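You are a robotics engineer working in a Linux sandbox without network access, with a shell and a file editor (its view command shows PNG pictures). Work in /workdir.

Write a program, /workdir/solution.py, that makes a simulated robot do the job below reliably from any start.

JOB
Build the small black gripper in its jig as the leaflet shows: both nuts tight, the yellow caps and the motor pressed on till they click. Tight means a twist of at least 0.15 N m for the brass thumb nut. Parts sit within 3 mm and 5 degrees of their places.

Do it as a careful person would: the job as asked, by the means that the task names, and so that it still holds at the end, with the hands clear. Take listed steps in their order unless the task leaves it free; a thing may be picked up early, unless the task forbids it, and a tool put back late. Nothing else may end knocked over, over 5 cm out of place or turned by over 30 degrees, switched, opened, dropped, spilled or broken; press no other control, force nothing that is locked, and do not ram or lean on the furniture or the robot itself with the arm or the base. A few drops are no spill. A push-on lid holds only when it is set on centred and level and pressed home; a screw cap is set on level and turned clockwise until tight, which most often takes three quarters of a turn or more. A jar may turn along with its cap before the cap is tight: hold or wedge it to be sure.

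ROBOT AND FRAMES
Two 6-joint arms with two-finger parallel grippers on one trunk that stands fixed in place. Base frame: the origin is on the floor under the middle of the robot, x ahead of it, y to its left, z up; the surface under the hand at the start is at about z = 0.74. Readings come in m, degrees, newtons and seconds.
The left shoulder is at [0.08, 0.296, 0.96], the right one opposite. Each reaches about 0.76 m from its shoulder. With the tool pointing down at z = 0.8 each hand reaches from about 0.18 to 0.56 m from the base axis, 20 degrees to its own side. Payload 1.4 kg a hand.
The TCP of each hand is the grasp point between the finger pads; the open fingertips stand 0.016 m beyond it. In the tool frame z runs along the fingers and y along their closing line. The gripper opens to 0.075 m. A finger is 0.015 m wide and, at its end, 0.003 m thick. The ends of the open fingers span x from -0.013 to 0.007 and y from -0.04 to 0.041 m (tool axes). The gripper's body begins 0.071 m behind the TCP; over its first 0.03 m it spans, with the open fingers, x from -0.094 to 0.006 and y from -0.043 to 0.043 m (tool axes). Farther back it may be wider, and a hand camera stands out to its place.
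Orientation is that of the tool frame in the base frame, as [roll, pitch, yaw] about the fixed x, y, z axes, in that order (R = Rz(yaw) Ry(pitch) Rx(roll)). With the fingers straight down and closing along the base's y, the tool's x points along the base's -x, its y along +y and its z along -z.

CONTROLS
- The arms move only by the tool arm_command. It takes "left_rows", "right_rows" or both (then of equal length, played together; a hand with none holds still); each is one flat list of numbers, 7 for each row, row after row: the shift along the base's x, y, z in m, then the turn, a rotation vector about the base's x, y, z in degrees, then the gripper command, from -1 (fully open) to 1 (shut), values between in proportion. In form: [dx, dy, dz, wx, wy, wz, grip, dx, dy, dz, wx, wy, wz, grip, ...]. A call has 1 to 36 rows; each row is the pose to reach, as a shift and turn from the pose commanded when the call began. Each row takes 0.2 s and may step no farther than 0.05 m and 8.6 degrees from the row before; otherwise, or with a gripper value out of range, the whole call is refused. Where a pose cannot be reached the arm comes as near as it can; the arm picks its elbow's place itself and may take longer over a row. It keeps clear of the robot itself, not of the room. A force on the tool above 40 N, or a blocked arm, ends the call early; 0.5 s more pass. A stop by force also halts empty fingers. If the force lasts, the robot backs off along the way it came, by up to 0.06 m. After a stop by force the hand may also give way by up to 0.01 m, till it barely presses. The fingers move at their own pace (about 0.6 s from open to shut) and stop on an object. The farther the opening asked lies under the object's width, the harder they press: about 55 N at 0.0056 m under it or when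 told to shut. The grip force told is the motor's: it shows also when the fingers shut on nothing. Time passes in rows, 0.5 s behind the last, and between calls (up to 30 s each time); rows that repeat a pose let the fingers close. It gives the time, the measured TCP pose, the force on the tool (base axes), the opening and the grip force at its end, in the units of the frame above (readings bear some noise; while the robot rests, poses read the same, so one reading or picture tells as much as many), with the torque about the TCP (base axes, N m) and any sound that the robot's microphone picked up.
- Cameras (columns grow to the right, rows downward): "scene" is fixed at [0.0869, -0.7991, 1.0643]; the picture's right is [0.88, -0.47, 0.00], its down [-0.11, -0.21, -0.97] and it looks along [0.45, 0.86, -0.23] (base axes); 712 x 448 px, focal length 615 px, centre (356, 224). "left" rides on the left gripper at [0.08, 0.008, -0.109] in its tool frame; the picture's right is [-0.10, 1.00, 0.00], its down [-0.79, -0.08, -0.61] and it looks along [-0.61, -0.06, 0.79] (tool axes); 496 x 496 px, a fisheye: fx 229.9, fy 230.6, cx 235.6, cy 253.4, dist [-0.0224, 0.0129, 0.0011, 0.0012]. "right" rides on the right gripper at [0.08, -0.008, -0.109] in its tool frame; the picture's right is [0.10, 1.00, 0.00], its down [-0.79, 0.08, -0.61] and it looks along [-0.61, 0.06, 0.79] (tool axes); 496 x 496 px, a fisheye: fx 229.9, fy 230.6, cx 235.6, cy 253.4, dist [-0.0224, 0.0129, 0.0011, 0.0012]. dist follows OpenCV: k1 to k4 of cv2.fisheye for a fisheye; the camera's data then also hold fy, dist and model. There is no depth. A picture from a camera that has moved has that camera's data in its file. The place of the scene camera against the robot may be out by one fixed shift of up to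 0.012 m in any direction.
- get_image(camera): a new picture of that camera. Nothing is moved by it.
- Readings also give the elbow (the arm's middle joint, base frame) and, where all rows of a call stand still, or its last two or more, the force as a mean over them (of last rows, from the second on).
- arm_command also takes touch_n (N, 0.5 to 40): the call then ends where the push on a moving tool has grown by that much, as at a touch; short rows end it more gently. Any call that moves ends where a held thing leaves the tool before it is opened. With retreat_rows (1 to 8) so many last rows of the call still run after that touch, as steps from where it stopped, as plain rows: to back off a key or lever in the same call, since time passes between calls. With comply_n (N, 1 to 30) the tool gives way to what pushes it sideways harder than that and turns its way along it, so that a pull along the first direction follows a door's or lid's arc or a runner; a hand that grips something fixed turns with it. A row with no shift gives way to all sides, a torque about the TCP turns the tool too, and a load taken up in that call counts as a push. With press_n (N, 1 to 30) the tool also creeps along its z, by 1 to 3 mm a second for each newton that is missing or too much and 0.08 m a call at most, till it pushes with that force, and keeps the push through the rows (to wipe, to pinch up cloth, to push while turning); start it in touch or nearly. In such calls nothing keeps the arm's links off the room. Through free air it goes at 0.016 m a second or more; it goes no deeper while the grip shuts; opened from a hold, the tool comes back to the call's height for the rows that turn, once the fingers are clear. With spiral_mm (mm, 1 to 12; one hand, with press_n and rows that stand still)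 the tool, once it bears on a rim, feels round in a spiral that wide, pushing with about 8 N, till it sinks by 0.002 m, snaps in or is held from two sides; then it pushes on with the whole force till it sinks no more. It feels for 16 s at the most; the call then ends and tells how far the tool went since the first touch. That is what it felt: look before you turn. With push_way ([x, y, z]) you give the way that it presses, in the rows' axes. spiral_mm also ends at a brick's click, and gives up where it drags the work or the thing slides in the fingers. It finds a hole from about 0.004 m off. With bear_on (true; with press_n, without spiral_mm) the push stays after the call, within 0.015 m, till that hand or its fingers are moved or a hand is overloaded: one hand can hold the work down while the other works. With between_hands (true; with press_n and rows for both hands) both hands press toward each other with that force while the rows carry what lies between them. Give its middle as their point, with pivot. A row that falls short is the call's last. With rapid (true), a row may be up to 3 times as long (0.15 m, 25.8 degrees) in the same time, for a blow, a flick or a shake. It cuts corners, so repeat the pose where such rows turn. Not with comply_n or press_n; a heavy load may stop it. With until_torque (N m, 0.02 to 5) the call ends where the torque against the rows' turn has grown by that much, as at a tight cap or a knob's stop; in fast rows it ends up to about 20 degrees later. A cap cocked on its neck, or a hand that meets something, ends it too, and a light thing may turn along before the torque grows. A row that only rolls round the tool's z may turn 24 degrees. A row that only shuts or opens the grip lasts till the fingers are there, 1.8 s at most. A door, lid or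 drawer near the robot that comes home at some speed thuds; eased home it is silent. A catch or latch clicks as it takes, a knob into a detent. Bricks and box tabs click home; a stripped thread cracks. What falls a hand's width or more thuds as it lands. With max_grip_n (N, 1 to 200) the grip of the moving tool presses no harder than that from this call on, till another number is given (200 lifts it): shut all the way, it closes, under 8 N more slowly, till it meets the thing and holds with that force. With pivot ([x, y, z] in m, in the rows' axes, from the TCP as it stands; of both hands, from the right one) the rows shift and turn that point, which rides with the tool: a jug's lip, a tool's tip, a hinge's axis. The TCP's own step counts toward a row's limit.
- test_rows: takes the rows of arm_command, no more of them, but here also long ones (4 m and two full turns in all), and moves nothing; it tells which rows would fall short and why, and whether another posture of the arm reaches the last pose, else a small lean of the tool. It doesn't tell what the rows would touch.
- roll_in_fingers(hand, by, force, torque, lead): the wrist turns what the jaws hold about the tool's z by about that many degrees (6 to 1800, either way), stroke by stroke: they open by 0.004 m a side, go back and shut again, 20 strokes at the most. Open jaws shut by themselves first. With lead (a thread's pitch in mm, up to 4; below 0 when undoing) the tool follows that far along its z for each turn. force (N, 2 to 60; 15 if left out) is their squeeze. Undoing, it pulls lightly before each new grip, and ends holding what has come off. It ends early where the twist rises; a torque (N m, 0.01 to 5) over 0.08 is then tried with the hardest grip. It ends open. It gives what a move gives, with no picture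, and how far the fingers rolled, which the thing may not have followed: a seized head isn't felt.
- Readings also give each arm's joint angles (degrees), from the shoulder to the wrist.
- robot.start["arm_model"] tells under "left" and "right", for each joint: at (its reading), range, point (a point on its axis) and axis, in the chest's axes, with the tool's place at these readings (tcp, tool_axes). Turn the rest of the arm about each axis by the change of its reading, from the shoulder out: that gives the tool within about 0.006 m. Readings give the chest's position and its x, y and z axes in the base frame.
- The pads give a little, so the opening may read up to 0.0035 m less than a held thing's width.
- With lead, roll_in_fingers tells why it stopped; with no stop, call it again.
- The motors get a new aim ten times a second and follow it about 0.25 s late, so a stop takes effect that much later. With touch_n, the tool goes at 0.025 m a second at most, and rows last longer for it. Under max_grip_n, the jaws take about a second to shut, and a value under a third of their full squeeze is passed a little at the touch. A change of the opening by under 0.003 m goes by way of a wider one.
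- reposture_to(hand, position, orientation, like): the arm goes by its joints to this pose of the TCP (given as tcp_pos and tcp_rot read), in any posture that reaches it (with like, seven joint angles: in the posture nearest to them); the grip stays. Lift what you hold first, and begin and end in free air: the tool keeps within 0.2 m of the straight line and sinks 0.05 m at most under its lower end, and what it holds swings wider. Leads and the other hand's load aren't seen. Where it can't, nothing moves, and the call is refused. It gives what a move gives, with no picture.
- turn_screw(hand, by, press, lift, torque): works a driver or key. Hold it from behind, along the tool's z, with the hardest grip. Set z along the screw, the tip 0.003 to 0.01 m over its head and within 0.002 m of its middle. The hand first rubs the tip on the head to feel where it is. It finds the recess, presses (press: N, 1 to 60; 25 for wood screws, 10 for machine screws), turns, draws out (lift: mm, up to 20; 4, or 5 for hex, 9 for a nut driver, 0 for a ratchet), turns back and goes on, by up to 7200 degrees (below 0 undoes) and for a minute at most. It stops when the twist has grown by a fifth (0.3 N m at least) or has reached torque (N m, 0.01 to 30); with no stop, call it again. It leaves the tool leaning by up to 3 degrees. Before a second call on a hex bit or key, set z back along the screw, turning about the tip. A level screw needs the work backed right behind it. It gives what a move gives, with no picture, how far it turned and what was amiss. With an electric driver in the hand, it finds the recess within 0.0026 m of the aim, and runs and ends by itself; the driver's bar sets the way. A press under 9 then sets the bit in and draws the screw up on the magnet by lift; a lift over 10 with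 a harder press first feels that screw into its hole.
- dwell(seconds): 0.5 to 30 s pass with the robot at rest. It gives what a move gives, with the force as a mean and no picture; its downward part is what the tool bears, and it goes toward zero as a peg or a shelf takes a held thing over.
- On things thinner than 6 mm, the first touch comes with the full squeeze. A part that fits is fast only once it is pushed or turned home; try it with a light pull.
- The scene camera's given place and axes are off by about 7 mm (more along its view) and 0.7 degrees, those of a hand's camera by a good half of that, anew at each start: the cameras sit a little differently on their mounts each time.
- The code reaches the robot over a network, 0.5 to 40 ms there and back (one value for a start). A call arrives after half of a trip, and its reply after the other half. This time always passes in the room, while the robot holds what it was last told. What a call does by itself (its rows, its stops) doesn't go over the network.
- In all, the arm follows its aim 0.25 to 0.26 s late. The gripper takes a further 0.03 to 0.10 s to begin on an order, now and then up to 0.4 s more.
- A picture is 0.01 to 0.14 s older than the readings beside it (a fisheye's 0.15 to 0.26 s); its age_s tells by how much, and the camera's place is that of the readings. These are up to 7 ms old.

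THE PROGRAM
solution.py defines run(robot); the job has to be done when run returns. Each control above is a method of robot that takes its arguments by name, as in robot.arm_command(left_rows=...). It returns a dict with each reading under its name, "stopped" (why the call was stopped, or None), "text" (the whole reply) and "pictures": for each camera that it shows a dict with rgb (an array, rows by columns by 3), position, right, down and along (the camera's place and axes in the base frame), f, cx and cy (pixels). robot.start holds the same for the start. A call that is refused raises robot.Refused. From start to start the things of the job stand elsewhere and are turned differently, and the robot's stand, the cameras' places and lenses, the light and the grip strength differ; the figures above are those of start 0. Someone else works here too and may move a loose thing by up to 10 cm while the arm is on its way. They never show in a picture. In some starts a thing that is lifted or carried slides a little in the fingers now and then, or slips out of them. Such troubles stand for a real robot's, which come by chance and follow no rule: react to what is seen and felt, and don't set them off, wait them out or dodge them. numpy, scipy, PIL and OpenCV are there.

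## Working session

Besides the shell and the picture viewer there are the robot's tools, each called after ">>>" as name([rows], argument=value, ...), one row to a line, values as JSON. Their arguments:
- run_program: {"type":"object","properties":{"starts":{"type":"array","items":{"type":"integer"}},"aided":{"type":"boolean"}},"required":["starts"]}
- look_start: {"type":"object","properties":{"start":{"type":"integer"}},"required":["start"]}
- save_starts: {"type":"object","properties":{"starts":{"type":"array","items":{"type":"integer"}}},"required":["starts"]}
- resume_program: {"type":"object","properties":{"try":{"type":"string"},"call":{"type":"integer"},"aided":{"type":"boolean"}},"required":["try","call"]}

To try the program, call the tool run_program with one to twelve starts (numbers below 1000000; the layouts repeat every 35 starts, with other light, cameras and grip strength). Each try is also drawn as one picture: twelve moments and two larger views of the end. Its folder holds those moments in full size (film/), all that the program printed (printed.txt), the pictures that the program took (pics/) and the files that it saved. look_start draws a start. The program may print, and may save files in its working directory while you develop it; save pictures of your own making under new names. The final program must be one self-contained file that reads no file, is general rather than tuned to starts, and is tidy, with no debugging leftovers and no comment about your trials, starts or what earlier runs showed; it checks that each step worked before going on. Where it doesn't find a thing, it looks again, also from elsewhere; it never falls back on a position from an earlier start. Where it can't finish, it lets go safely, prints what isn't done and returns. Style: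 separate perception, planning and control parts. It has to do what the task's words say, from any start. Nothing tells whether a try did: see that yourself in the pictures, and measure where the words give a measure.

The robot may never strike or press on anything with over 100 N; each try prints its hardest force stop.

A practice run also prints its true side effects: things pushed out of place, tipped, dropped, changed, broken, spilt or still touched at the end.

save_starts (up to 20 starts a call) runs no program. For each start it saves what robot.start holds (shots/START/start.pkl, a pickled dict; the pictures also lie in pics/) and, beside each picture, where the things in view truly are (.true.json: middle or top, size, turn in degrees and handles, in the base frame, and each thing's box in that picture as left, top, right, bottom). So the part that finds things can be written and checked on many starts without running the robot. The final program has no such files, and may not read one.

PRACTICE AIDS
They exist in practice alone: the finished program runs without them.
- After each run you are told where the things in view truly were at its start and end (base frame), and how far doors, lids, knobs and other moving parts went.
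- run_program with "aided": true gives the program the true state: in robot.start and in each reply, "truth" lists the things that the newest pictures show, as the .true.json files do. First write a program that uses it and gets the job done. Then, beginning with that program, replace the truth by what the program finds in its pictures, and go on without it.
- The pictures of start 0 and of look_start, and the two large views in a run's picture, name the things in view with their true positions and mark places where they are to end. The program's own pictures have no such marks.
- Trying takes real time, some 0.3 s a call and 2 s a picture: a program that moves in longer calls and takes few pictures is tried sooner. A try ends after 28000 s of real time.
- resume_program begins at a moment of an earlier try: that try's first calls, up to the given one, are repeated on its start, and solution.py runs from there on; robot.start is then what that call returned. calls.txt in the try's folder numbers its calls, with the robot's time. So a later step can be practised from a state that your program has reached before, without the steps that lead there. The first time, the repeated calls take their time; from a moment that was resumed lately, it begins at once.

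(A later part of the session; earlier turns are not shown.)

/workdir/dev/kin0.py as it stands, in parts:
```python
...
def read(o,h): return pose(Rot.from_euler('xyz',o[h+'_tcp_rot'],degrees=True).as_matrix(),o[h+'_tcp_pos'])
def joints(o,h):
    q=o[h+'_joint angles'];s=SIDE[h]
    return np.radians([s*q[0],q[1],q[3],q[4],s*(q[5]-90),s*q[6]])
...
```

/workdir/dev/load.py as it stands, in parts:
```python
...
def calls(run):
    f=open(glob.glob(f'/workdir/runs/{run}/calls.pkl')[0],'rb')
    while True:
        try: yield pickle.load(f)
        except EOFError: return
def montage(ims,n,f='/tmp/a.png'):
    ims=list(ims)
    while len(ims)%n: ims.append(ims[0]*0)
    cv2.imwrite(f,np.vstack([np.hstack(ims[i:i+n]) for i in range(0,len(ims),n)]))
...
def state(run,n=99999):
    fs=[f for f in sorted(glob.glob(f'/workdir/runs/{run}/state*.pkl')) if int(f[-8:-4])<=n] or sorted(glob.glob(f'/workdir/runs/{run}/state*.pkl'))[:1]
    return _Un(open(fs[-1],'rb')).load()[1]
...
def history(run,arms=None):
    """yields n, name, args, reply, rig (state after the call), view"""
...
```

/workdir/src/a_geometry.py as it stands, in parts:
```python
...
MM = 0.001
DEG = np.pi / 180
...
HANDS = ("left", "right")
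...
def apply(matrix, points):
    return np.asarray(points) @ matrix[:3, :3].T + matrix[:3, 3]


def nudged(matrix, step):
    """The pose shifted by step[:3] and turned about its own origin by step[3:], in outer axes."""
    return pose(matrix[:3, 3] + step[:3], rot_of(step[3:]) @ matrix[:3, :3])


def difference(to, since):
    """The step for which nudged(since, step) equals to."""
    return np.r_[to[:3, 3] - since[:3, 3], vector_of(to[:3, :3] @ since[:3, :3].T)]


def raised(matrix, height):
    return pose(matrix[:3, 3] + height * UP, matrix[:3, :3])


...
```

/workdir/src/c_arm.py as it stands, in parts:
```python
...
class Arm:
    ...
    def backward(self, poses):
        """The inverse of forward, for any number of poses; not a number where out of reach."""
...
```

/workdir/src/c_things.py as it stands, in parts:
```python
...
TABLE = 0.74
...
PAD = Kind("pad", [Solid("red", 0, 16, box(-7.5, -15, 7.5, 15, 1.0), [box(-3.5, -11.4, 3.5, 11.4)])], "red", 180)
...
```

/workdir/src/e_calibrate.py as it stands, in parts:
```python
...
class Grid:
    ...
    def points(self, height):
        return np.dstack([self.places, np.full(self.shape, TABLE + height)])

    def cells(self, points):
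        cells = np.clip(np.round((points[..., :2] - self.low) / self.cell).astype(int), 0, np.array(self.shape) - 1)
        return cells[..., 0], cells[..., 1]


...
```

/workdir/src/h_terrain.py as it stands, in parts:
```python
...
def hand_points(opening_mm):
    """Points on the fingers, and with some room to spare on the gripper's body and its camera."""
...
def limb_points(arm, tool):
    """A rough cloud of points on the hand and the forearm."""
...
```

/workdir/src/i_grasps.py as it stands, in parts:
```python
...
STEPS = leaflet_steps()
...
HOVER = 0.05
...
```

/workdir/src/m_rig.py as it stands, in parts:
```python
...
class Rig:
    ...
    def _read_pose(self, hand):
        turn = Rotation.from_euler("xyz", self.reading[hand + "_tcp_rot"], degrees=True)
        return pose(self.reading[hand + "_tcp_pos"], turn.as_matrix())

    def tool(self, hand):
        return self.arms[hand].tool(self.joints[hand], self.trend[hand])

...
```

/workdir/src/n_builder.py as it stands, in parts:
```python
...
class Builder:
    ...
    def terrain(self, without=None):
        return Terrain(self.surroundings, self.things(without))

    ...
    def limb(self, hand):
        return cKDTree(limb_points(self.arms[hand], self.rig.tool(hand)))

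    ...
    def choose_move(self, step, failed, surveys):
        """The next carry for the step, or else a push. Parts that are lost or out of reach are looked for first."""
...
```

View /tmp/a.png

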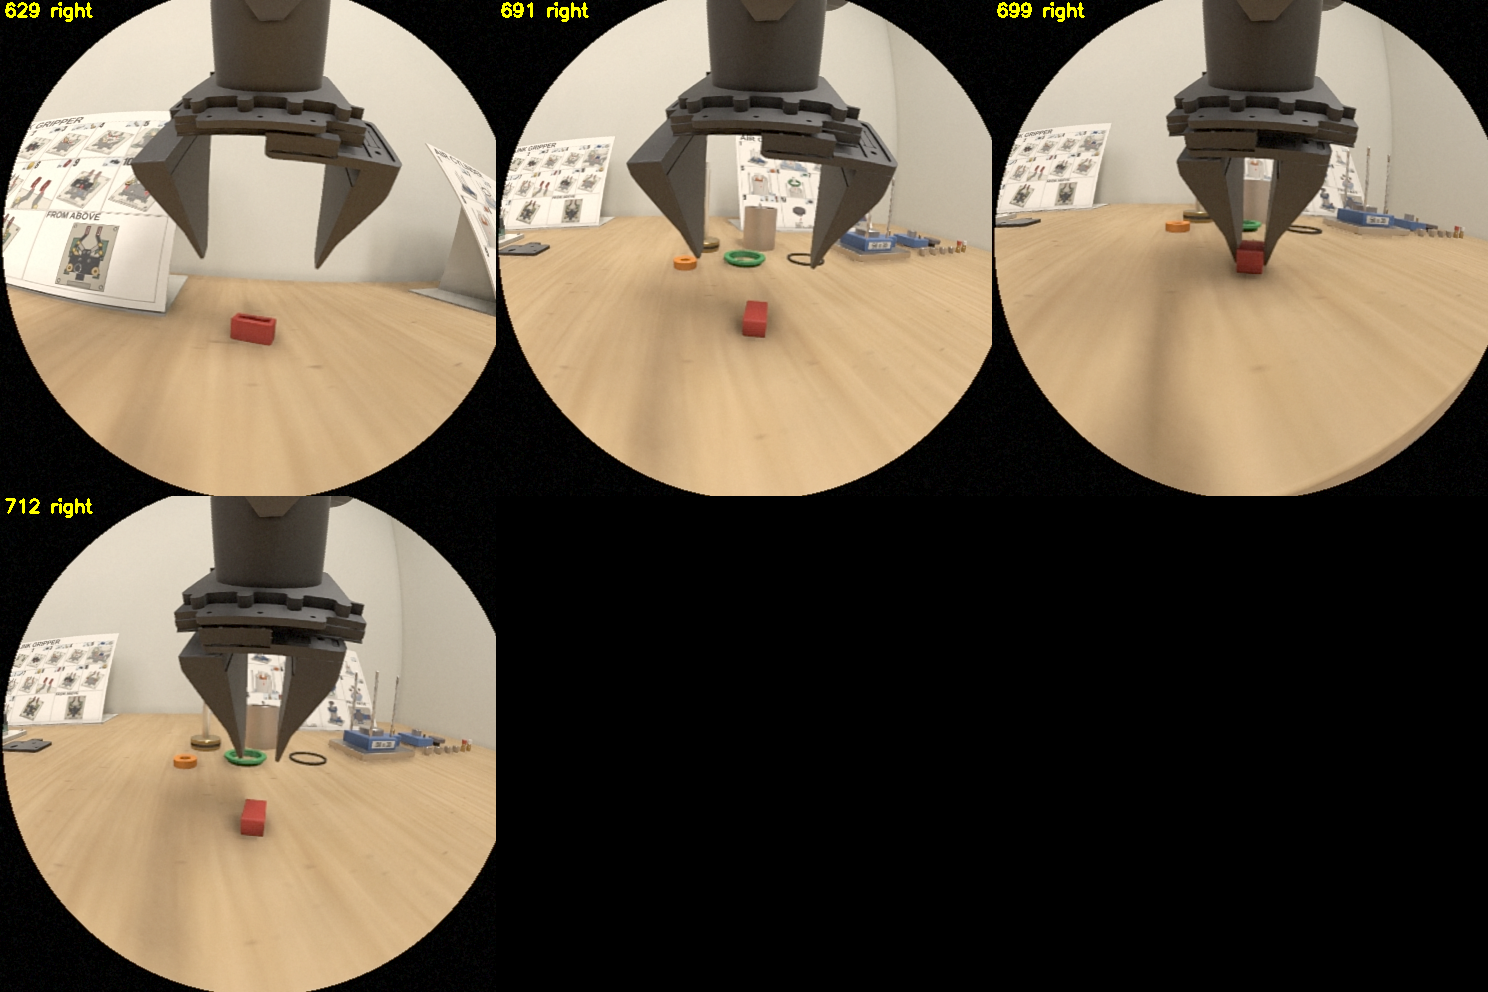

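```bash
cd /workdir; cat src/c_arm.py; python - <<'E'
exec(open('/workdir/dev/load.py').read())
for n,name,k,o,rig,v in history('034_start153'):
    if 624<=n<=646 and 'right_tcp_pos' in o: print(n,o['time_s'],o['right_joint angles'],o['right_elbow'],rig.joints['right']/DEG,np.round(k.get('right_rows',[0]*7)[-7:],3),len(k.get('right_rows',[]))//7,[l for l in o['text'].split('\n') if 'joints allow' in l])
    if n>646:break
E
```

```text
SHOULDER_OUT, UPPER_ARM, WRIST = 0.02, 0.264, 0.074
FOREARM, FLANGE = np.array([-0.06, 0, 0.245]), np.array([0.044, 0, 0.1663])
JOINT_STIFFNESS = np.array([80, 80, 80, 10, 10, 10])
JOINT_RANGES = np.array([(-140, 140), (-85, 115), (20, 170), (-86, 86), (-86, 86), (-116, 116)]) * DEG


def tool_rotation(heading, tilt, roll=0.0):
    """The fingers point down, leaning by tilt towards the heading; the camera trails behind."""
    return rot_z(heading) @ rot_x(roll) @ rot_y(np.pi - tilt)


class Arm:
    """The kinematics of one arm, with the errors of its joints and of its camera's mount.

    The errors are: six joint offsets, six for the mount, the sag of three joints under the
    arm's weight, the lean of its stand, and the play of the joints.
    """

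    ERROR_SPREAD = np.r_[np.array([0.8, 0.8, 0.8, 3, 3, 3]) * DEG, 4.5 * MM, 3 * MM, 4.5 * MM, [0.4 * DEG] * 3,
                         [0.8 * DEG] * 3, 0.3 * DEG, 1.0 * DEG, np.array([0.12] + [0.05] * 5) * DEG]

    def __init__(self, hand, chest):
        side = OUTWARD[hand]
        self.hand, self.base = hand, np.asarray(chest) + (0.0603, 0.3 * side, 0)
        self.drawn_mount = pose((0.0802, 0.008 * side, -0.1095),
                                rot_z(5.58 * DEG * side) @ rot_y(-37.76 * DEG) @ rot_z(np.pi / 2))
        self.errors = np.zeros(len(self.ERROR_SPREAD))

    def forward(self, joints):
        """The tool's pose for an arm without errors, which is how the robot reckons."""
        turn, position = rot_z(joints[0]), self.base
        for link, angle in zip(((SHOULDER_OUT, 0, 0), (0, 0, UPPER_ARM), FOREARM), joints[1:4]):
            position, turn = position + turn @ link, turn @ rot_y(angle)
        position, turn = position + turn[:, 2] * WRIST, turn @ rot_x(joints[4]) @ rot_z(joints[5])
        return pose(position + turn @ FLANGE, turn)

    def backward(self, poses):
        """The inverse of forward, for any number of poses; not a number where out of reach."""
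        wrist = poses[..., :3, 3] - poses[..., :3, :3] @ FLANGE - self.base
        swing = np.arctan2(wrist[..., 1], wrist[..., 0])
        cos, sin = np.cos(swing)[..., None], np.sin(swing)[..., None]
        ahead, aside = cos * poses[..., 0, :3] + sin * poses[..., 1, :3], cos * poses[..., 1, :3] - sin * poses[..., 0, :3]
        pitch = np.arctan2(ahead[..., 2], poses[..., 2, 2]) % (2 * np.pi)
        out = length(wrist[..., :2]) - SHOULDER_OUT - WRIST * np.sin(pitch)
        up = wrist[..., 2] - WRIST * np.cos(pitch)
        forearm = length(FOREARM)
        fold = (out ** 2 + up ** 2 - UPPER_ARM ** 2 - forearm ** 2) / (2 * UPPER_ARM * forearm)
        bend = np.arccos(np.where(abs(fold) <= 1, fold, np.nan))
        shoulder = np.arctan2(out, up) - np.arctan2(forearm * np.sin(bend), UPPER_ARM + forearm * np.cos(bend))
        elbow = bend - np.arctan2(FOREARM[0], FOREARM[2])
        return np.stack([swing, shoulder, elbow, pitch - shoulder - elbow, np.arcsin(np.clip(-aside[..., 2], -1, 1)),
                         np.arctan2(aside[..., 0], aside[..., 1])], -1)

    def deviation(self, joints, errors):
        """How far the links stand off what the motors read."""
        levers = np.sin(np.cumsum(joints[..., 1:4], -1) - (0, 0.24, 0)) * (0.75, 0.48, 0.17)
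        loads = np.cumsum(levers[..., ::-1], -1)[..., ::-1] * (1, 2, 6)
        deviation = np.zeros(joints.shape) + errors[:6]
        deviation[..., 1:4] += errors[12:15] * (loads - (0.9, 1.0, 0.3))
        return deviation

    def tool(self, joints, trend=0.0, errors=None):
        """The tool's true pose; trend is the way that each joint last turned."""
        errors = self.errors if errors is None else errors
        return self.lean(errors) @ self.forward(joints + self.deviation(joints, errors) - trend * errors[17:])

    def lean(self, errors):
        return pose(self.base, rot_x(errors[15]) @ rot_y(errors[16])) @ pose(-self.base)

    def mount(self, errors=None):
        return nudged(self.drawn_mount, (self.errors if errors is None else errors)[6:12])

    def joints_for(self, poses):
        """The motor angles that bring the tool truly to the poses."""
        joints = self.backward(inverse(self.lean(self.errors)) @ poses)
        return joints - self.deviation(joints - self.errors[:6], self.errors)

    def leeway(self, poses):
        """How far the tightest joint stays from its end at the poses; negative if out of reach."""
        joints = self.joints_for(poses)
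        return np.nan_to_num(np.minimum(joints - JOINT_RANGES[:, 0], JOINT_RANGES[:, 1] - joints).min(-1), nan=-1.0)

    def strain(self, joints, point, forces):
        """How far beyond their angles the soft joints have to aim to push with the forces at the point."""
        riding = apply(inverse(self.tool(joints)), point)
        levers = np.array([apply(self.tool(joints + step), riding) - point for step in np.eye(6) * 1e-4]) * 1e4
        return np.asarray(forces) @ levers.T / JOINT_STIFFNESS

    def bearing(self, point):
        return np.arctan2(point[1] - self.base[1], point[0] - self.base[0])

    def station(self, bearing, reach, height, tilt):
        """A pose that faces away from the shoulder, at a height above the table."""
        x, y, _ = self.base + rot_z(bearing) @ (reach, 0, 0)
        return pose((x, y, TABLE + height), tool_rotation(bearing, tilt))


624 1015.9 [-20.4, -1.5, 0.0, 112.0, 61.7, 90.6, -4.5] [0.072, -0.304, 1.2239] [-20.4   -1.51 112.02  61.72   0.58  -4.56] [0 0 0 0 0 0 0] 0 ["left joints allow a turn about the tool's z of: [120.0, -120.0]"]
625 1019.7 [-0.8, 78.7, 0.0, 29.6, 24.0, 97.8, 1.3] [0.339, -0.304, 1.0121] [-0.79 78.51 30.01 23.84  7.81  1.29] [  0.44   0.06  -0.15 -11.07 -39.28  10.25  -1.  ] 16 ["right joints allow a turn about the tool's z of: [110.0, -120.0]"]
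626 1020.7 [-0.8, 78.8, 0.0, 29.1, 23.9, 97.8, 1.3] [0.3391, -0.3041, 1.011] [-0.83 78.61 29.45 23.6   7.8   1.25] [0 0 0 0 0 0 0] 0 []
627 1021.7 [-0.8, 78.8, 0.0, 29.4, 23.9, 97.8, 1.3] [0.3391, -0.3041, 1.011] [-0.83 78.55 29.82 23.68  7.79  1.26] [0 0 0 0 0 0 0] 0 []
628 1022.7 [-0.8, 78.8, 0.0, 29.4, 23.9, 97.8, 1.3] [0.3391, -0.3041, 1.011] [-0.83 78.57 29.84 23.65  7.79  1.26] [0 0 0 0 0 0 0] 0 []
630 1024.3 [-1.0, 85.6, 0.0, 22.9, 22.8, 96.9, 0.5] [0.3429, -0.305, 0.98] [-1.05 85.83 22.52 23.01  6.87  0.5 ] [ 0.01 -0.   -0.03  0.08  0.21  1.26 -0.31] 5 ["right joints allow a turn about the tool's z of: [120.0, -120.0]"]
631 1025.9 [-1.1, 89.2, 0.0, 20.0, 23.7, 96.9, 0.5] [0.344, -0.3048, 0.9641] [-1.09 88.81 20.68 23.37  6.92  0.49] [-0.   -0.   -0.01  0.05  0.32 -0.21 -0.31] 5 ["right joints allow a turn about the tool's z of: [120.0, -120.0]"]
632 1027.4 [-1.1, 89.2, 0.0, 17.9, 22.1, 97.0, 0.5] [0.344, -0.3058, 0.964] [-1.14 89.05 18.23 21.97  6.98  0.48] [ 0.   -0.   -0.01  0.04 -0.4   0.05 -0.31] 5 ["right joints allow a turn about the tool's z of: [120.0, -120.0]"]
633 1028.8 [-1.2, 87.6, 0.0, 17.6, 21.4, 97.0, 0.5] [0.344, -0.3059, 0.971] [-1.14 86.97 19.02 20.66  7.01  0.46] [ 0.01  0.    0.03 -0.23 -2.75 -0.27 -0.31] 4 ["right joints allow a turn about the tool's z of: [120.0, -40.0]"]
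634 1031.9 [-1.2, 83.1, 0.0, 22.4, 26.1, 96.7, 0.5] [0.3419, -0.3059, 0.992] [-1.16 83.26 22.04 26.35  6.66  0.5 ] [-0.01 -0.    0.03  0.24  2.37  0.34 -0.31] 13 ["right joints allow a turn about the tool's z of: [120.0, -120.0]"]
635 1033.2 [-1.3, 85.0, 0.0, 19.3, 27.8, 96.6, 0.4] [0.343, -0.3062, 0.983] [-1.27 84.66 20.1  27.38  6.67  0.43] [-0.   -0.   -0.01 -0.12  0.52 -0.06 -0.31] 4 ["right joints allow a turn about the tool's z of: [120.0, -120.0]"]
636 1034.7 [-1.3, 83.8, 0.0, 21.5, 27.1, 96.7, 0.3] [0.3422, -0.3062, 0.9878] [-1.29 83.43 22.31 26.78  6.6   0.28] [ 0.    0.    0.01 -0.02 -0.68  0.03 -0.31] 5 ["right joints allow a turn about the tool's z of: [120.0, -120.0]"]
637 1035.8 [-1.3, 83.8, 0.0, 20.8, 26.6, 96.6, 0.3] [0.3421, -0.3061, 0.9891] [-1.24 83.39 21.59 26.27  6.72  0.37] [ 0.    0.   -0.    0.03 -0.07 -0.09 -0.31] 3 ["right joints allow a turn about the tool's z of: [120.0, -120.0]"]
638 1037.2 [-1.2, 83.5, 0.0, 22.4, 25.6, 96.6, 0.3] [0.342, -0.3061, 0.99] [-1.17 83.24 22.96 25.34  6.7   0.35] [ 0.    0.    0.   -0.01 -0.14 -0.03  1.  ] 4 ["right joints allow a turn about the tool's z of: [120.0, -120.0]"]
639 1037.9 [-1.0, 84.5, 0.0, 19.8, 26.6, 96.7, 0.4] [0.3431, -0.305, 0.9851] [-1.   84.71 19.34 26.89  6.76  0.4 ] [-0.    0.   -0.01  0.01  0.3   0.1   1.  ] 1 ["right joints allow a turn about the tool's z of: [120.0, -120.0]"]
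640 1039.2 [-1.0, 84.6, 0.0, 16.8, 27.0, 96.7, 0.3] [0.3431, -0.305, 0.9851] [-1.05 83.83 18.53 26.07  6.65  0.28] [ 0.    0.    0.   -0.02 -0.6   0.1   0.84] 4 ["right joints allow a turn about the tool's z of: [120.0, -40.0]"]
641 1040.3 [-1.1, 83.6, 0.0, 15.1, 25.4, 96.5, 0.2] [0.342, -0.3049, 0.9901] [-1.09 82.27 17.69 24.06  6.46  0.18] [ 0.01 -0.    0.02 -0.07 -2.5   0.1   0.84] 3 ["right joints allow a turn about the tool's z of: [120.0, -40.0]"]
642 1043.8 [-17.3, 48.8, 0.0, 59.9, 44.2, 90.7, -4.5] [0.269, -0.3651, 1.134] [-17.31  48.81  59.93  44.22   0.73  -4.47] [-0.18 -0.14  0.07  5.26 23.12 -8.59 -1.  ] 12 ["right joints allow a turn about the tool's z of: [120.0, -110.0]"]
643 1044.8 [-17.3, 48.8, 0.0, 59.2, 44.0, 90.7, -4.7] [0.269, -0.3651, 1.134] [-17.3   48.8   59.18  44.06   0.72  -4.68] [0 0 0 0 0 0 0] 0 []
644 1045.8 [-17.2, 48.8, 0.0, 59.1, 44.0, 90.7, -4.6] [0.2692, -0.364, 1.134] [-17.15  48.76  59.1   44.09   0.78  -4.55] [0 0 0 0 0 0 0] 0 []
646 1048.4 [12.4, 48.7, 0.0, 59.8, 43.7, 90.3, -4.4] [0.2729, -0.2532, 1.134] [12.35 48.68 59.75 43.76  0.29 -4.38] [ 0.01  0.28  0.    0.32 -0.04 29.98 -1.  ] 10 ["right joints allow a turn about the tool's z of: [120.0, -110.0]"]
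```

```bash
cd /workdir; python - <<'E'
exec(open('/workdir/dev/load.py').read())
s=pickle.load(open('shots/0/start.pkl','rb'))
m=s['arm_model']['right']
print({k:(v if k not in('joints',) else [(j.get('range'),j.get('at')) for j in v]) for k,v in m.items()})
import os
for run in sorted(os.listdir('runs')):
    if not run[:3] in('030','031','032','034') or not os.path.exists(f'runs/{run}/calls.pkl'): continue
    out=[];aim={}
    for n,(name,k,o) in enumerate(calls(run)):
        if 'right_tcp_pos' not in o: continue
        for h in HANDS:
            J=o[h+'_joint angles']
            if J[3]<25 or J[1]>87: out.append((n,h[0],J[1],J[3]))
    if out: print(run,len(out),out[:3],max(x[2] for x in out),min(x[3] for x in out))
E
```

```text
{'at': [34.5, 21.85, 0.0, 82.51, 75.71, 90.17, 34.25], 'range': [[-148.0, 173.0], [-88.0, 118.0], [0.0, 0.0], [2.0, 175.0], [-88.0, 88.0], [2.0, 178.0], [-118.0, 118.0]], 'point': [[0.06, -0.3, -0.0409], [0.0765, -0.2887, 0.0], [0.0765, -0.2887, 0.0], [0.1575, -0.233, 0.245], [0.3653, -0.0902, 0.2424], [0.3978, -0.0679, 0.1683], [0.3653, -0.0903, 0.1331]], 'axis': [[0.0, 0.0, 1.0], [-0.5663, 0.8242, 0.0], [0.0, 0.0, 0.0], [-0.5663, 0.8242, 0.0], [-0.5663, 0.8242, 0.0], [-0.8242, -0.5663, 0.0012], [0.0006, -0.0031, -1.0]], 'slides': [False, False, False, False, False, False, False], 'tcp': [0.3214, -0.0909, 0.0021], 'tool_axes': [[-1.0, -0.0043, -0.0006], [-0.0043, 1.0, -0.0031], [0.0006, -0.0031, -1.0]]}
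031_start78 1 [(0, 'r', 69.1, 24.0)] 69.1 24.0
032_start118 12 [(542, 'r', 79.1, 24.0), (543, 'r', 80.6, 18.1), (589, 'r', 88.0, 24.4)] 90.3 18.1
032_start122 12 [(60, 'r', 66.9, 24.7), (61, 'r', 67.7, 22.6), (62, 'r', 67.7, 22.6)] 87.1 18.1
032_start30 1 [(666, 'l', 74.5, 22.8)] 74.5 22.8
034_start143 1 [(43, 'l', 68.5, 24.6)] 68.5 24.6
034_start149 3 [(47, 'l', 68.3, 24.9), (48, 'l', 68.4, 24.9), (1121, 'r', 75.3, 22.1)] 75.3 22.1
034_start153 16 [(630, 'r', 85.6, 22.9), (631, 'r', 89.2, 20.0), (632, 'r', 89.2, 17.9)] 89.2 15.1
034_start154 2 [(60, 'r', 65.5, 22.3), (61, 'r', 65.5, 22.3)] 65.5 22.3
034_start159 11 [(327, 'l', 84.9, 22.4), (329, 'l', 86.5, 24.2), (330, 'l', 86.6, 24.0)] 91.3 15.1
034_start65 1 [(253, 'l', 76.9, 23.9)] 76.9 23.9
```

```bash
cd /workdir; cat > dev/jt.py <<'E'
exec(open('/workdir/dev/load.py').read())
run,h,a,b=sys.argv[1],sys.argv[2],int(sys.argv[3]),int(sys.argv[4])
aim=None
for n,name,k,o,rig,v in history(run):
    if aim is None: aim=rig.aim[h]
    if h+'_rows' in k:
        r=np.array(k[h+'_rows'][-7:-1])*(1,1,1,DEG,DEG,DEG);aim=nudged(aim,r)
        if o['stopped'] or 'out of reach' in o['text']: aim=rig._read_pose(h)
    if a<=n<=b and h+'_tcp_pos' in o:
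        J=np.array(o[h+'_joint angles']);print(n,'cmd',(rig.arms[h].backward(aim)/DEG)[1:4],'read',J[[1,3,4]],'tcp-cmd',difference(rig._read_pose(h),aim)[:3]/MM,o[h+'_wrist_force'],o[h+'_gripper_width'],[l for l in o['text'].split('\n') if not l.startswith(('left','right','chest','time','stops so'))])
    if n>b:break
E
python dev/jt.py 034_start153 right 625 642; echo; python dev/jt.py 034_start159 left 320 337; dev/lg 034_start159 318 337
```

```text
625 cmd [78.16 31.24 22.59] read [78.7 29.6 24. ] tcp-cmd [-0.58 -0.3   1.26] [9.5, -1.2, -0.6] 0.0748 []
626 cmd [78.16 31.24 22.59] read [78.8 29.1 23.9] tcp-cmd [ 2.02 -0.8   4.66] [4.4, -0.7, -0.4] 0.0748 []
627 cmd [78.16 31.24 22.59] read [78.8 29.4 23.9] tcp-cmd [ 0.52 -0.7   2.46] [4.2, -0.1, -0.8] 0.0748 []
628 cmd [78.16 31.24 22.59] read [78.8 29.4 23.9] tcp-cmd [ 0.52 -0.7   2.26] [4.0, 0.2, 0.0] 0.0748 []
630 cmd [86.06 22.76 23.24] read [85.6 22.9 22.8] tcp-cmd [2.47 1.12 5.05] [6.1, 0.7, -1.2] 0.0488 []
631 cmd [87.84 22.42 22.12] read [89.2 20.  23.7] tcp-cmd [-1.05  2.   -2.25] [4.8, -0.1, -2.2] 0.0488 []
632 cmd [89.49 21.27 21.22] read [89.2 17.9 22.1] tcp-cmd [10.37  1.1  24.66] [-4.4, 0.7, 4.2] 0.0488 []
633 cmd [89.05 18.23 21.97] read [87.6 17.6 21.4] tcp-cmd [ 8.2 -0.2 22.6] [-3.4, -0.5, 2.1] 0.0488 []
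634 cmd [82.49 22.95 26.16] read [83.1 22.4 26.1] tcp-cmd [ 0.37  2.35 -3.02] [-5.9, 0.0, 1.7] 0.0488 []
635 cmd [83.22 22.73 26.16] read [85.  19.3 27.8] tcp-cmd [ 0.79  1.71 -1.45] [0.7, 0.2, 0.0] 0.0488 []
636 cmd [82.07 23.75 25.61] read [83.8 21.5 27.1] tcp-cmd [-2.85  1.41 -8.8 ] [-1.2, 0.2, 0.0] 0.0488 []
637 cmd [82.6  23.41 25.36] read [83.8 20.8 26.6] tcp-cmd [1.07 1.6  1.3 ] [1.4, 0.8, -0.3] 0.0488 []
638 cmd [83.39 21.59 26.27] read [83.5 22.4 25.6] tcp-cmd [-1.2  0.9 -5.5] [0.8, -0.4, -0.2] 0.0 []
639 cmd [83.24 22.97 25.34] read [84.5 19.8 26.6] tcp-cmd [3.  1.9 4.3] [4.8, -0.4, -1.4] 0.0 []
640 cmd [84.71 19.35 26.89] read [84.6 16.8 27. ] tcp-cmd [ 7.7 -0.6 18.3] [-2.8, 0.2, 2.0] 0.006 []
641 cmd [83.83 18.53 26.07] read [83.6 15.1 25.4] tcp-cmd [12.3 -0.2 30.5] [-0.1, -0.7, 3.0] 0.006 []
642 cmd [48.53 59.59 43.7 ] read [48.8 59.9 44.2] tcp-cmd [-3.58  1.9  -5.05] [-8.1, 2.4, -1.9] 0.0184 []

321 cmd [ -1.37 111.27  60.56] read [ -1.2 111.3  60.4] tcp-cmd [ 0.11  0.41 -1.33] [0.4, 0.0, 0.3] 0.0748 []
322 cmd [ -1.37 111.27  60.56] read [ -1.2 111.3  60.4] tcp-cmd [ 0.11  0.41 -1.33] [-0.4, -0.5, 0.9] 0.0748 []
323 cmd [79.8  26.49 28.78] read [78.7 26.9 28.1] tcp-cmd [ 3.81  1.56 10.97] [3.3, -0.7, 0.6] 0.0748 []
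324 cmd [79.8  26.49 28.78] read [79.6 25.9 29.3] tcp-cmd [1.11 2.16 4.87] [0.8, -0.2, 0.4] 0.0748 []
325 cmd [79.8  26.49 28.78] read [79.6 25.9 29.3] tcp-cmd [1.11 2.16 4.77] [0.6, 0.0, -0.1] 0.0748 []
327 cmd [83.98 25.06 26.5 ] read [84.9 22.4 28.2] tcp-cmd [1.55 1.55 3.57] [-1.6, -0.5, 1.1] 0.027 []
328 cmd [84.81 26.61 24.19] read [84.2 27.5 23.9] tcp-cmd [-0.42  1.51  0.53] [-2.5, 0.7, -0.2] 0.027 []
329 cmd [86.84 24.89 23.73] read [86.5 24.2 24.7] tcp-cmd [0.89 1.13 5.96] [-1.6, -0.2, 0.0] 0.027 []
330 cmd [86.51 24.1  24.85] read [86.6 24.  24.9] tcp-cmd [-0.1  0.7 -0.1] [-2.4, -0.1, -0.4] 0.027 []
331 cmd [86.19 24.79 24.47] read [86.5 24.  24.8] tcp-cmd [ 0.1 -0.   0.3] [-0.1, -0.4, -0.7] 0.0121 []
332 cmd [86.19 24.79 24.47] read [86.5 24.  24.8] tcp-cmd [ 0.1 -0.   0.3] [0.2, -0.2, -0.3] 0.0121 []
334 cmd [79.27 18.47 31.5 ] read [80.9 15.1 33.3] tcp-cmd [0. 0. 0.] [-1.4, 0.4, 0.7] 0.0 ['stopped in row 7 (left hand): the held thing left the tool; the commanded pose is now the measured one']
335 cmd [48.69 59.11 42.01] read [50.3 61.4 40.3] tcp-cmd [ -6.16   1.56 -26.35] [1.3, -0.9, 0.2] 0.0745 []
336 cmd [48.69 59.11 42.01] read [50.3 61.4 40.3] tcp-cmd [ -6.26   1.56 -26.35] [2.1, -0.3, -0.4] 0.0745 []
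320 seated [-.3 0 -.2 .5 0 -.7] .52 right left idler link 
321 SAVED left idler link t=516
321 == right idler link left 13.00 50.00 False 11.72
326 hover [.9 .3 0 -.9] .76
329 touch [-.2 -.5 -3.8 -.1 -.1 -.3]
330 floor -.53 [.7 -1.5 0 -.1 -.2 -.3]
333 shut 12.10 [1.6 0 -.2 0 -.2 0] [2.3 0 -.2 0 -.2 .3] .66 
334 [t=536] stopped in row 7 (left hand): the held thing left the tool; the commanded pose is now the measured one
334 setback the part slipped out of the fingers
334 SAVED lost t=536
```

```bash
cd /workdir; W=170 dev/lg 034_start143 213 240 | head -30; echo; W=170 dev/lg 034_start149 392 420; W=170 dev/lg 034_start149 462 490; cat src/g_bench.py
```

```text
213 NOTE resurvey 0
215 seated [.3 .6 -.1 0 .1 -.8] .50 right left gear link 
215 == right gear link right 5.80 10.00 True 5.82
219 hover [-1.2 -.1 1.2 -.4] .38
225 shut 5.00 [.8 0 -5.5 0 -.2 .3] [1.2 1.0 -1.2 .3 -.8 0] .38 
230 held [1.2 1.0 -1.2 .6 -2.7 .4] .45 [-2.4 .7 -.8 .2 -17.6 .1] .67
230 NOTE slid
230 watch [-2.4 .7 -.8 .2 -17.6 .1] seat [.6 -.1 .6] cam [-.3 0 -.1]
230 setback a pose is out of reach
233 setback there is no free way
233 setback there is no free way
233 setback there is no free way
233 setback there is no free way
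233 setback there is no free way
233 setback there is no free way
233 setback there is no free way
233 setback there is no free way
233 setback there is no free way
233 setback there is no free way
233 setback there is no free way
233 setback there is no free way
233 setback there is no free way
233 setback there is no free way
233 setback there is no free way
233 setback there is no free way
233 setback there is no free way
233 setback there is no free way
235 set [.4 .1 -1.2 .1 -.1 0] 4.80
240 Traceback (most recent call last):

393 held [-1.1 .2 -3.2 .1 -1.1 -.4] .70 [-.9 .3 -3.6 .1 -1.3 -.5] .70
393 watch [-1.1 .2 -3.2 .1 -1.1 -.4] seat [.4 0 .4] cam [-1.5 .5 0]
396 held [-1.1 .4 -3.2 .4 -1.2 -.6] .69 [-.8 .4 -3.6 .4 -1.4 -.6] .69
396 watch [-1.1 .4 -3.2 .4 -1.2 -.6] seat [.5 .1 .3] cam [-1.7 .6 -.2]
398 stir 8.50 1.50 1.50 [-.7 0 -.2 -.1 .5 .2]
398 peck [0 0 0] [.5 .6 -.2]
399 stir -1.00 1.50 1.00 [.1 .2 -.5 .1 -.1 0]
405 seated [.1 -.1 .6 .5 .9 .5] .72 right right gear link 
406 SAVED right gear link t=676
406 == left idler link right 13.00 30.00 True 2.14
406 setback there is no free way
411 seated [.2 -.4 1.4 .2 .5 1.1] .63 right right gear link 
413 seated [-.1 .5 .1 .1 .2 -.1] .71 right left gear link 
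413 == left idler link right 13.00 35.00 True 2.42
413 setback there is no free way
415 seated [.3 -.5 1.7 .4 .3 .6] .66 right right gear link 
417 seated [-.2 .5 .1 .1 .2 -.1] .70 right left gear link 
417 == left idler link right 13.00 24.00 True 2.46
417 setback there is no free way
419 seated [.1 -.5 1.3 .2 .5 .8] .65 right right gear link 
463 seated [.6 -.9 2.8 .1 .6 .9] .68 right right gear link 
465 seated [-.3 .7 -.2 .1 .2 -.4] .71 right left gear link 
465 == left idler link right 13.00 40.00 True 5.15
465 setback there is no free way
467 seated [.8 -1.0 3.3 .3 .5 .5] .69 right right gear link 
469 seated [-.2 .6 .1 .1 .2 -.3] .72 right left gear link 
469 == left idler link right 13.00 35.00 True 5.42
469 setback there is no free way
471 seated [.6 -.9 2.7 .2 .6 .7] .70 right right gear link 
473 seated [-.2 .5 .1 .1 .2 -.3] .72 right left gear link 
473 == left idler link right 13.00 24.00 True 5.46
473 setback there is no free way
475 seated [.6 -1.0 2.8 .3 .6 .6] .70 right right gear link 
477 seated [-.2 .6 .1 .1 .2 -.2] .73 right left gear link 
477 == left idler link right 13.00 50.00 True 5.58
480 hover [-.4 1.6 -1.0 .5] .74
483 touch [-.1 .3 -3.3 .1 -.1 .2]
484 floor -1.17 [-1.2 0 0 0 -.1 .1]
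487 shut 11.90 [-1.3 0 .1 0 0 0] [-.3 .1 .3 -.1 0 .3] .58 
# ======================================================================================
# Perception: the work in the jig, and the part in the hand
# ======================================================================================

UNITS = np.r_[[MM] * 3, [DEG] * 3]
CAMERA_SPREAD = np.array([1.5, 1.5, 1.5, 0.3, 0.3, 0.3]) * UNITS


class Freedom:
    """How far a thing may be from where it is thought: six spreads about a pivot's axes."""

    def __init__(self, thing, spread, pivot=None):
        self.thing, self.spread = thing, np.asarray(spread)
        self.pivot = pose(thing.middle) if pivot is None else pivot
        self.from_pivot = inverse(self.pivot) @ thing.place

    def place(self, step):
        return self.pivot @ nudged(np.eye(4), step) @ self.from_pivot

    def trials(self):
        """Steps that cover the likely poses, on those axes that move the thing's edges noticeably."""
        pitches = MM / np.r_[1, 1, 1, [length(apply(self.from_pivot, self.thing.kind.shape.points)).max()] * 3]
        return lattice(*[(2.5 * spread, max(pitch, spread / 3)) if spread > 0.8 * pitch else None
                         for spread, pitch in zip(self.spread, pitches)])


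def play_of(part):
    """The freedom that a part keeps in its seat; a finger swings a little about its two pins."""
    if part.kind in (LEFT_FINGER, RIGHT_FINGER):
        return Freedom(part, np.array([0.25, 0.25, 0.01, 0.01, 0.01, 1.6]) * UNITS, part.place @ pose((0, 12 * MM, 0)))
    return Freedom(part, np.array([0.5, 0.5, 0.01, 0.01, 0.01, 0.8]) * UNITS)


def blockers_in(view, things):
    return [view.own_hand()] + [(thing.kind.shape, inverse(view.camera) @ thing.place) for thing in things]


def fit_thing(view, freedom, others=()):
    """The thing as the view shows it, scored by its edges. The others may hide some of it."""
    into, trials = inverse(view.camera), freedom.trials()
    sighting = Sighting(view, freedom.thing.kind.shape, lambda x: into @ freedom.place(x), blockers_in(view, others))
    start, _ = sweep([sighting], np.zeros(6), trials, penalties=0.004 * length(trials / freedom.spread) ** 2)
    x, _ = align([sighting], freedom.spread, start, (4, 3))
    DEBUG(fit=(view, [sighting], x))
    return Thing(freedom.thing.kind, freedom.place(x), sighting.support)


def least_score(kind):
    """How well a part has to show on the work to be believed. Black hardly stands out there, and metal matches many edges."""
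    if kind.upright in (BODY, COVER, LEFT_FINGER, RIGHT_FINGER):
        return 0.28
    return 0.48 if kind.tone in ("steel", "brass") else 0.4


def fit_seated(view, kind, seat, others):
    """A part that has been let go at its seat. Returns it as seen, and the verdict: right, askew or unseen."""
    snug, free = (fit_thing(view, Freedom(Thing(kind, seat), np.array(spread) * UNITS, seat), others)
                  for spread in ([0.4, 0.4, 0.7, 0.5, 0.5, 1.5], [2, 2, 1.5, 0.5, 0.5, 5 if kind.period else 0.01]))
    turned = abs(wrapped(yaw_of(free.place) - yaw_of(seat), kind.period or 1e-3)) > 4 * DEG and free.score > snug.score - 0.02
    if max(snug.score, free.score) < least_score(kind):
        return free, "unseen"
    if snug.score > max(0.28, free.score - 0.12) and not turned:
        return free, "right"
    return free, "askew" if free.score > 0.4 else "unseen"


def unexplained(view, things):
    """A mask of the pixels that show neither the hand nor an edge of one of the things."""
    mask = view.free_pixels()
    for thing in things:
        sighting = Sighting(view, thing.kind.shape, inverse(view.camera).dot, blockers_in(view, set(things) - {thing}))
        sighting.choose_edges(thing.place)
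        columns, rows = sighting.pixels.round().astype(int).T
        mask[rows, columns] = 0
    return cv2.erode(mask, np.ones((5, 5)))


def best_shown(kind, places, masks):
    """Of poses that are turned about alike, the one whose edges show best. masks maps views to the pixels that count."""
    scores = np.zeros(len(places))
    for view, mask in masks.items():
        seen = inverse(view.camera) @ places
        sighting = Sighting(view, kind.shape, inverse(view.camera).dot)
        sighting.choose_edges(places[len(places) // 2])
        if sighting.count >= 6:
            some = np.random.default_rng(0).permutation(sighting.count)[:120]
            pixels = view.project(np.inner(sighting.edges.points[some], seen[:, :3, :3]) + seen[:, :3, 3])
            strength = view.edge_strength(pixels, sighting.normals[some], sighting.edges.materials[some], 1.3)
            scores += np.average((clearness(strength) - 0.25) * sample(mask, pixels), 0, sighting.share[some]) * sighting.share.sum()
    return Thing(kind, places[scores.argmax()], scores.max())


def fit_freely(guess, views, others):
    """A part near the guess, at any slant, as the views show it."""
    def sighting(view):
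        return Sighting(view, guess.kind.shape, lambda x: inverse(view.camera) @ freedom.place(x), blockers_in(view, others))

    freedom, x = Freedom(guess, np.array([2, 2, 2, 4, 4, 4]) * UNITS), np.zeros(6)
    sightings = [sighting(view) for view in views]
    steps = np.random.default_rng(0).normal(size=(1000, 6)) * freedom.spread
    for scale, blur in ((1, 1.3), (0.6, 1.3), (0.3, 0.6)):
        x, _ = sweep(sightings, x, scale * steps, blur)
    x, _ = align(sightings, freedom.spread, x, (4, 3))
    return Thing(guess.kind, freedom.place(x), mean_support(sightings), sum(sighting.share.sum() for sighting in sightings))


def fits_on_work(views, rests, things):
    """Yields likely fits of a part that lies on other things. Each of the rests is a kind, with poses that it may have."""
    masks = {view: unexplained(view, things) for view in views}
    for guess in sorted((best_shown(kind, places, masks) for kind, places in rests), key=lambda guess: -guess.score)[:12]:
        fit = fit_freely(guess, views, things)
        FITS.append((guess, fit))  # dev
        if fit.score > least_score(fit.kind) and fit.middle[2] > guess.middle[2] - 5 * MM:
            yield fit


FITS = []  # dev
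def fit_work(view, jig, bases, others):
    """Corrects the view's camera against the jig. Returns the bases, fitted within their play."""
    freedoms = [play_of(base) for base in bases]
    things, camera = {jig, *bases, *others}, view.camera

    def sighting(i, thing):
        def pose_of(x):
            return inverse(nudged(camera, x[:6])) @ (freedoms[i - 1].place(x[6 * i:6 * i + 6]) if i else jig.place)

        return Sighting(view, thing.kind.shape, pose_of, blockers_in(view, things - {thing}), np.unique(np.r_[:6, 6 * i:6 * i + 6]))

    sightings = [sighting(i, thing) for i, thing in enumerate([jig] + bases)]
    spread = np.concatenate([CAMERA_SPREAD] + [freedom.spread for freedom in freedoms])
    x, _ = align(sightings[:1], spread, None, (6,))
    x, _ = align(sightings, spread, x, (6, 4, 3))
    DEBUG(fit=(view, sightings, x))
    view.camera = nudged(camera, x[:6])
    return [Thing(base.kind, view.camera @ seen.pose_of(x), seen.support) for base, seen in zip(bases, sightings[1:])]
```

```bash
cd /workdir; cat > dev/noway.py <<'E'
exec(open('/workdir/dev/load.py').read())
def hits(terrain,tool,points):
    P=apply(tool,points);h=(P[:,2]-TABLE)/MM;L=terrain.layers[0][terrain.GRID.cells(P)];bad=L>np.maximum(h,0)+.5
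    return np.c_[P[bad]/MM,h[bad],L[bad],points[bad]/MM][:6].round()
b=state('034_start149',406);step=STEPS['left idler link']
tr=b.choose_move(step,[],[]);print(tr.part.middle,tr.grasp.hand,tr.grasp.tilt/DEG)
goal=raised(tr.source@tr.grasp.tool,HOVER);T=b.terrain();h=tr.grasp.hand
print(hits(T,goal,hand_points(75)));print(hits(T,b.rig.tool(h),hand_points(75)));print(b.limb('left').query(limb_points(b.arms[h],goal))[0].min(), b.rig.tool('left')[:3,3])
def hm(T): return cv2.applyColorMap(np.clip(T.heights.astype(int)*3,0,255).astype('u1'),cv2.COLORMAP_JET)[::-2,::-2]
ims=[hm(T)]
b=state('034_start153',724);T=b.terrain([p for p in b.loose if p.kind.upright is PAD][0]);ims.append(hm(T))
for n,name,k,o,rig,v in history('034_start153'):
    if n==700: print(rig.tool('right')[:3,3]);print(hits(T,rig.tool('right'),hand_points(15)));break
ims.append(hm(state('034_start149',1).terrain()));ims.append(hm(state('034_start153',1).terrain()))
montage(ims,2)
E
python dev/noway.py; sed -n '/^def survey_surroundings/,/^$/p' src/f_detect.py; grep -c "5.80" runs/03[0-4]*/log.txt | grep -v ":0"; grep -h "gear link.* 5.80" runs/0[23]*/log.txt | wc -l
```

```text
[ 0.58 -0.57  0.75] right 29.999999999999996
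[[ 564. -626.  846.  106.  200.  -14.  -56.  -37.]
 [ 556. -627.  841.  101.  200.   -4.  -56.  -37.]
 [ 563. -631.  858.  118.  200.  -18.  -60.  -48.]
 [ 553. -632.  852.  112.  200.   -6.  -60.  -48.]
 [ 560. -640.  858.  118.  200.  -14.  -68.  -50.]
 [ 562. -639.  911.  171.  200.  -43.  -68.  -95.]]
[]
0.6932061317748847 [0.31 0.39 0.95]
[ 0.34 -0.55  0.81]
[]
def survey_surroundings(views, grid, things):
    """Where the table is, and the heights of all on it that is not among the things.

runs/030_start87/log.txt:10
runs/031_start78/log.txt:4
runs/032_start121/log.txt:1
runs/032_start31/log.txt:1
runs/032_start34/log.txt:2
runs/033_start32/log.txt:4
runs/034_start143/log.txt:1
runs/034_start146/log.txt:1
runs/034_start149/log.txt:3
runs/034_start156/log.txt:2
11
```

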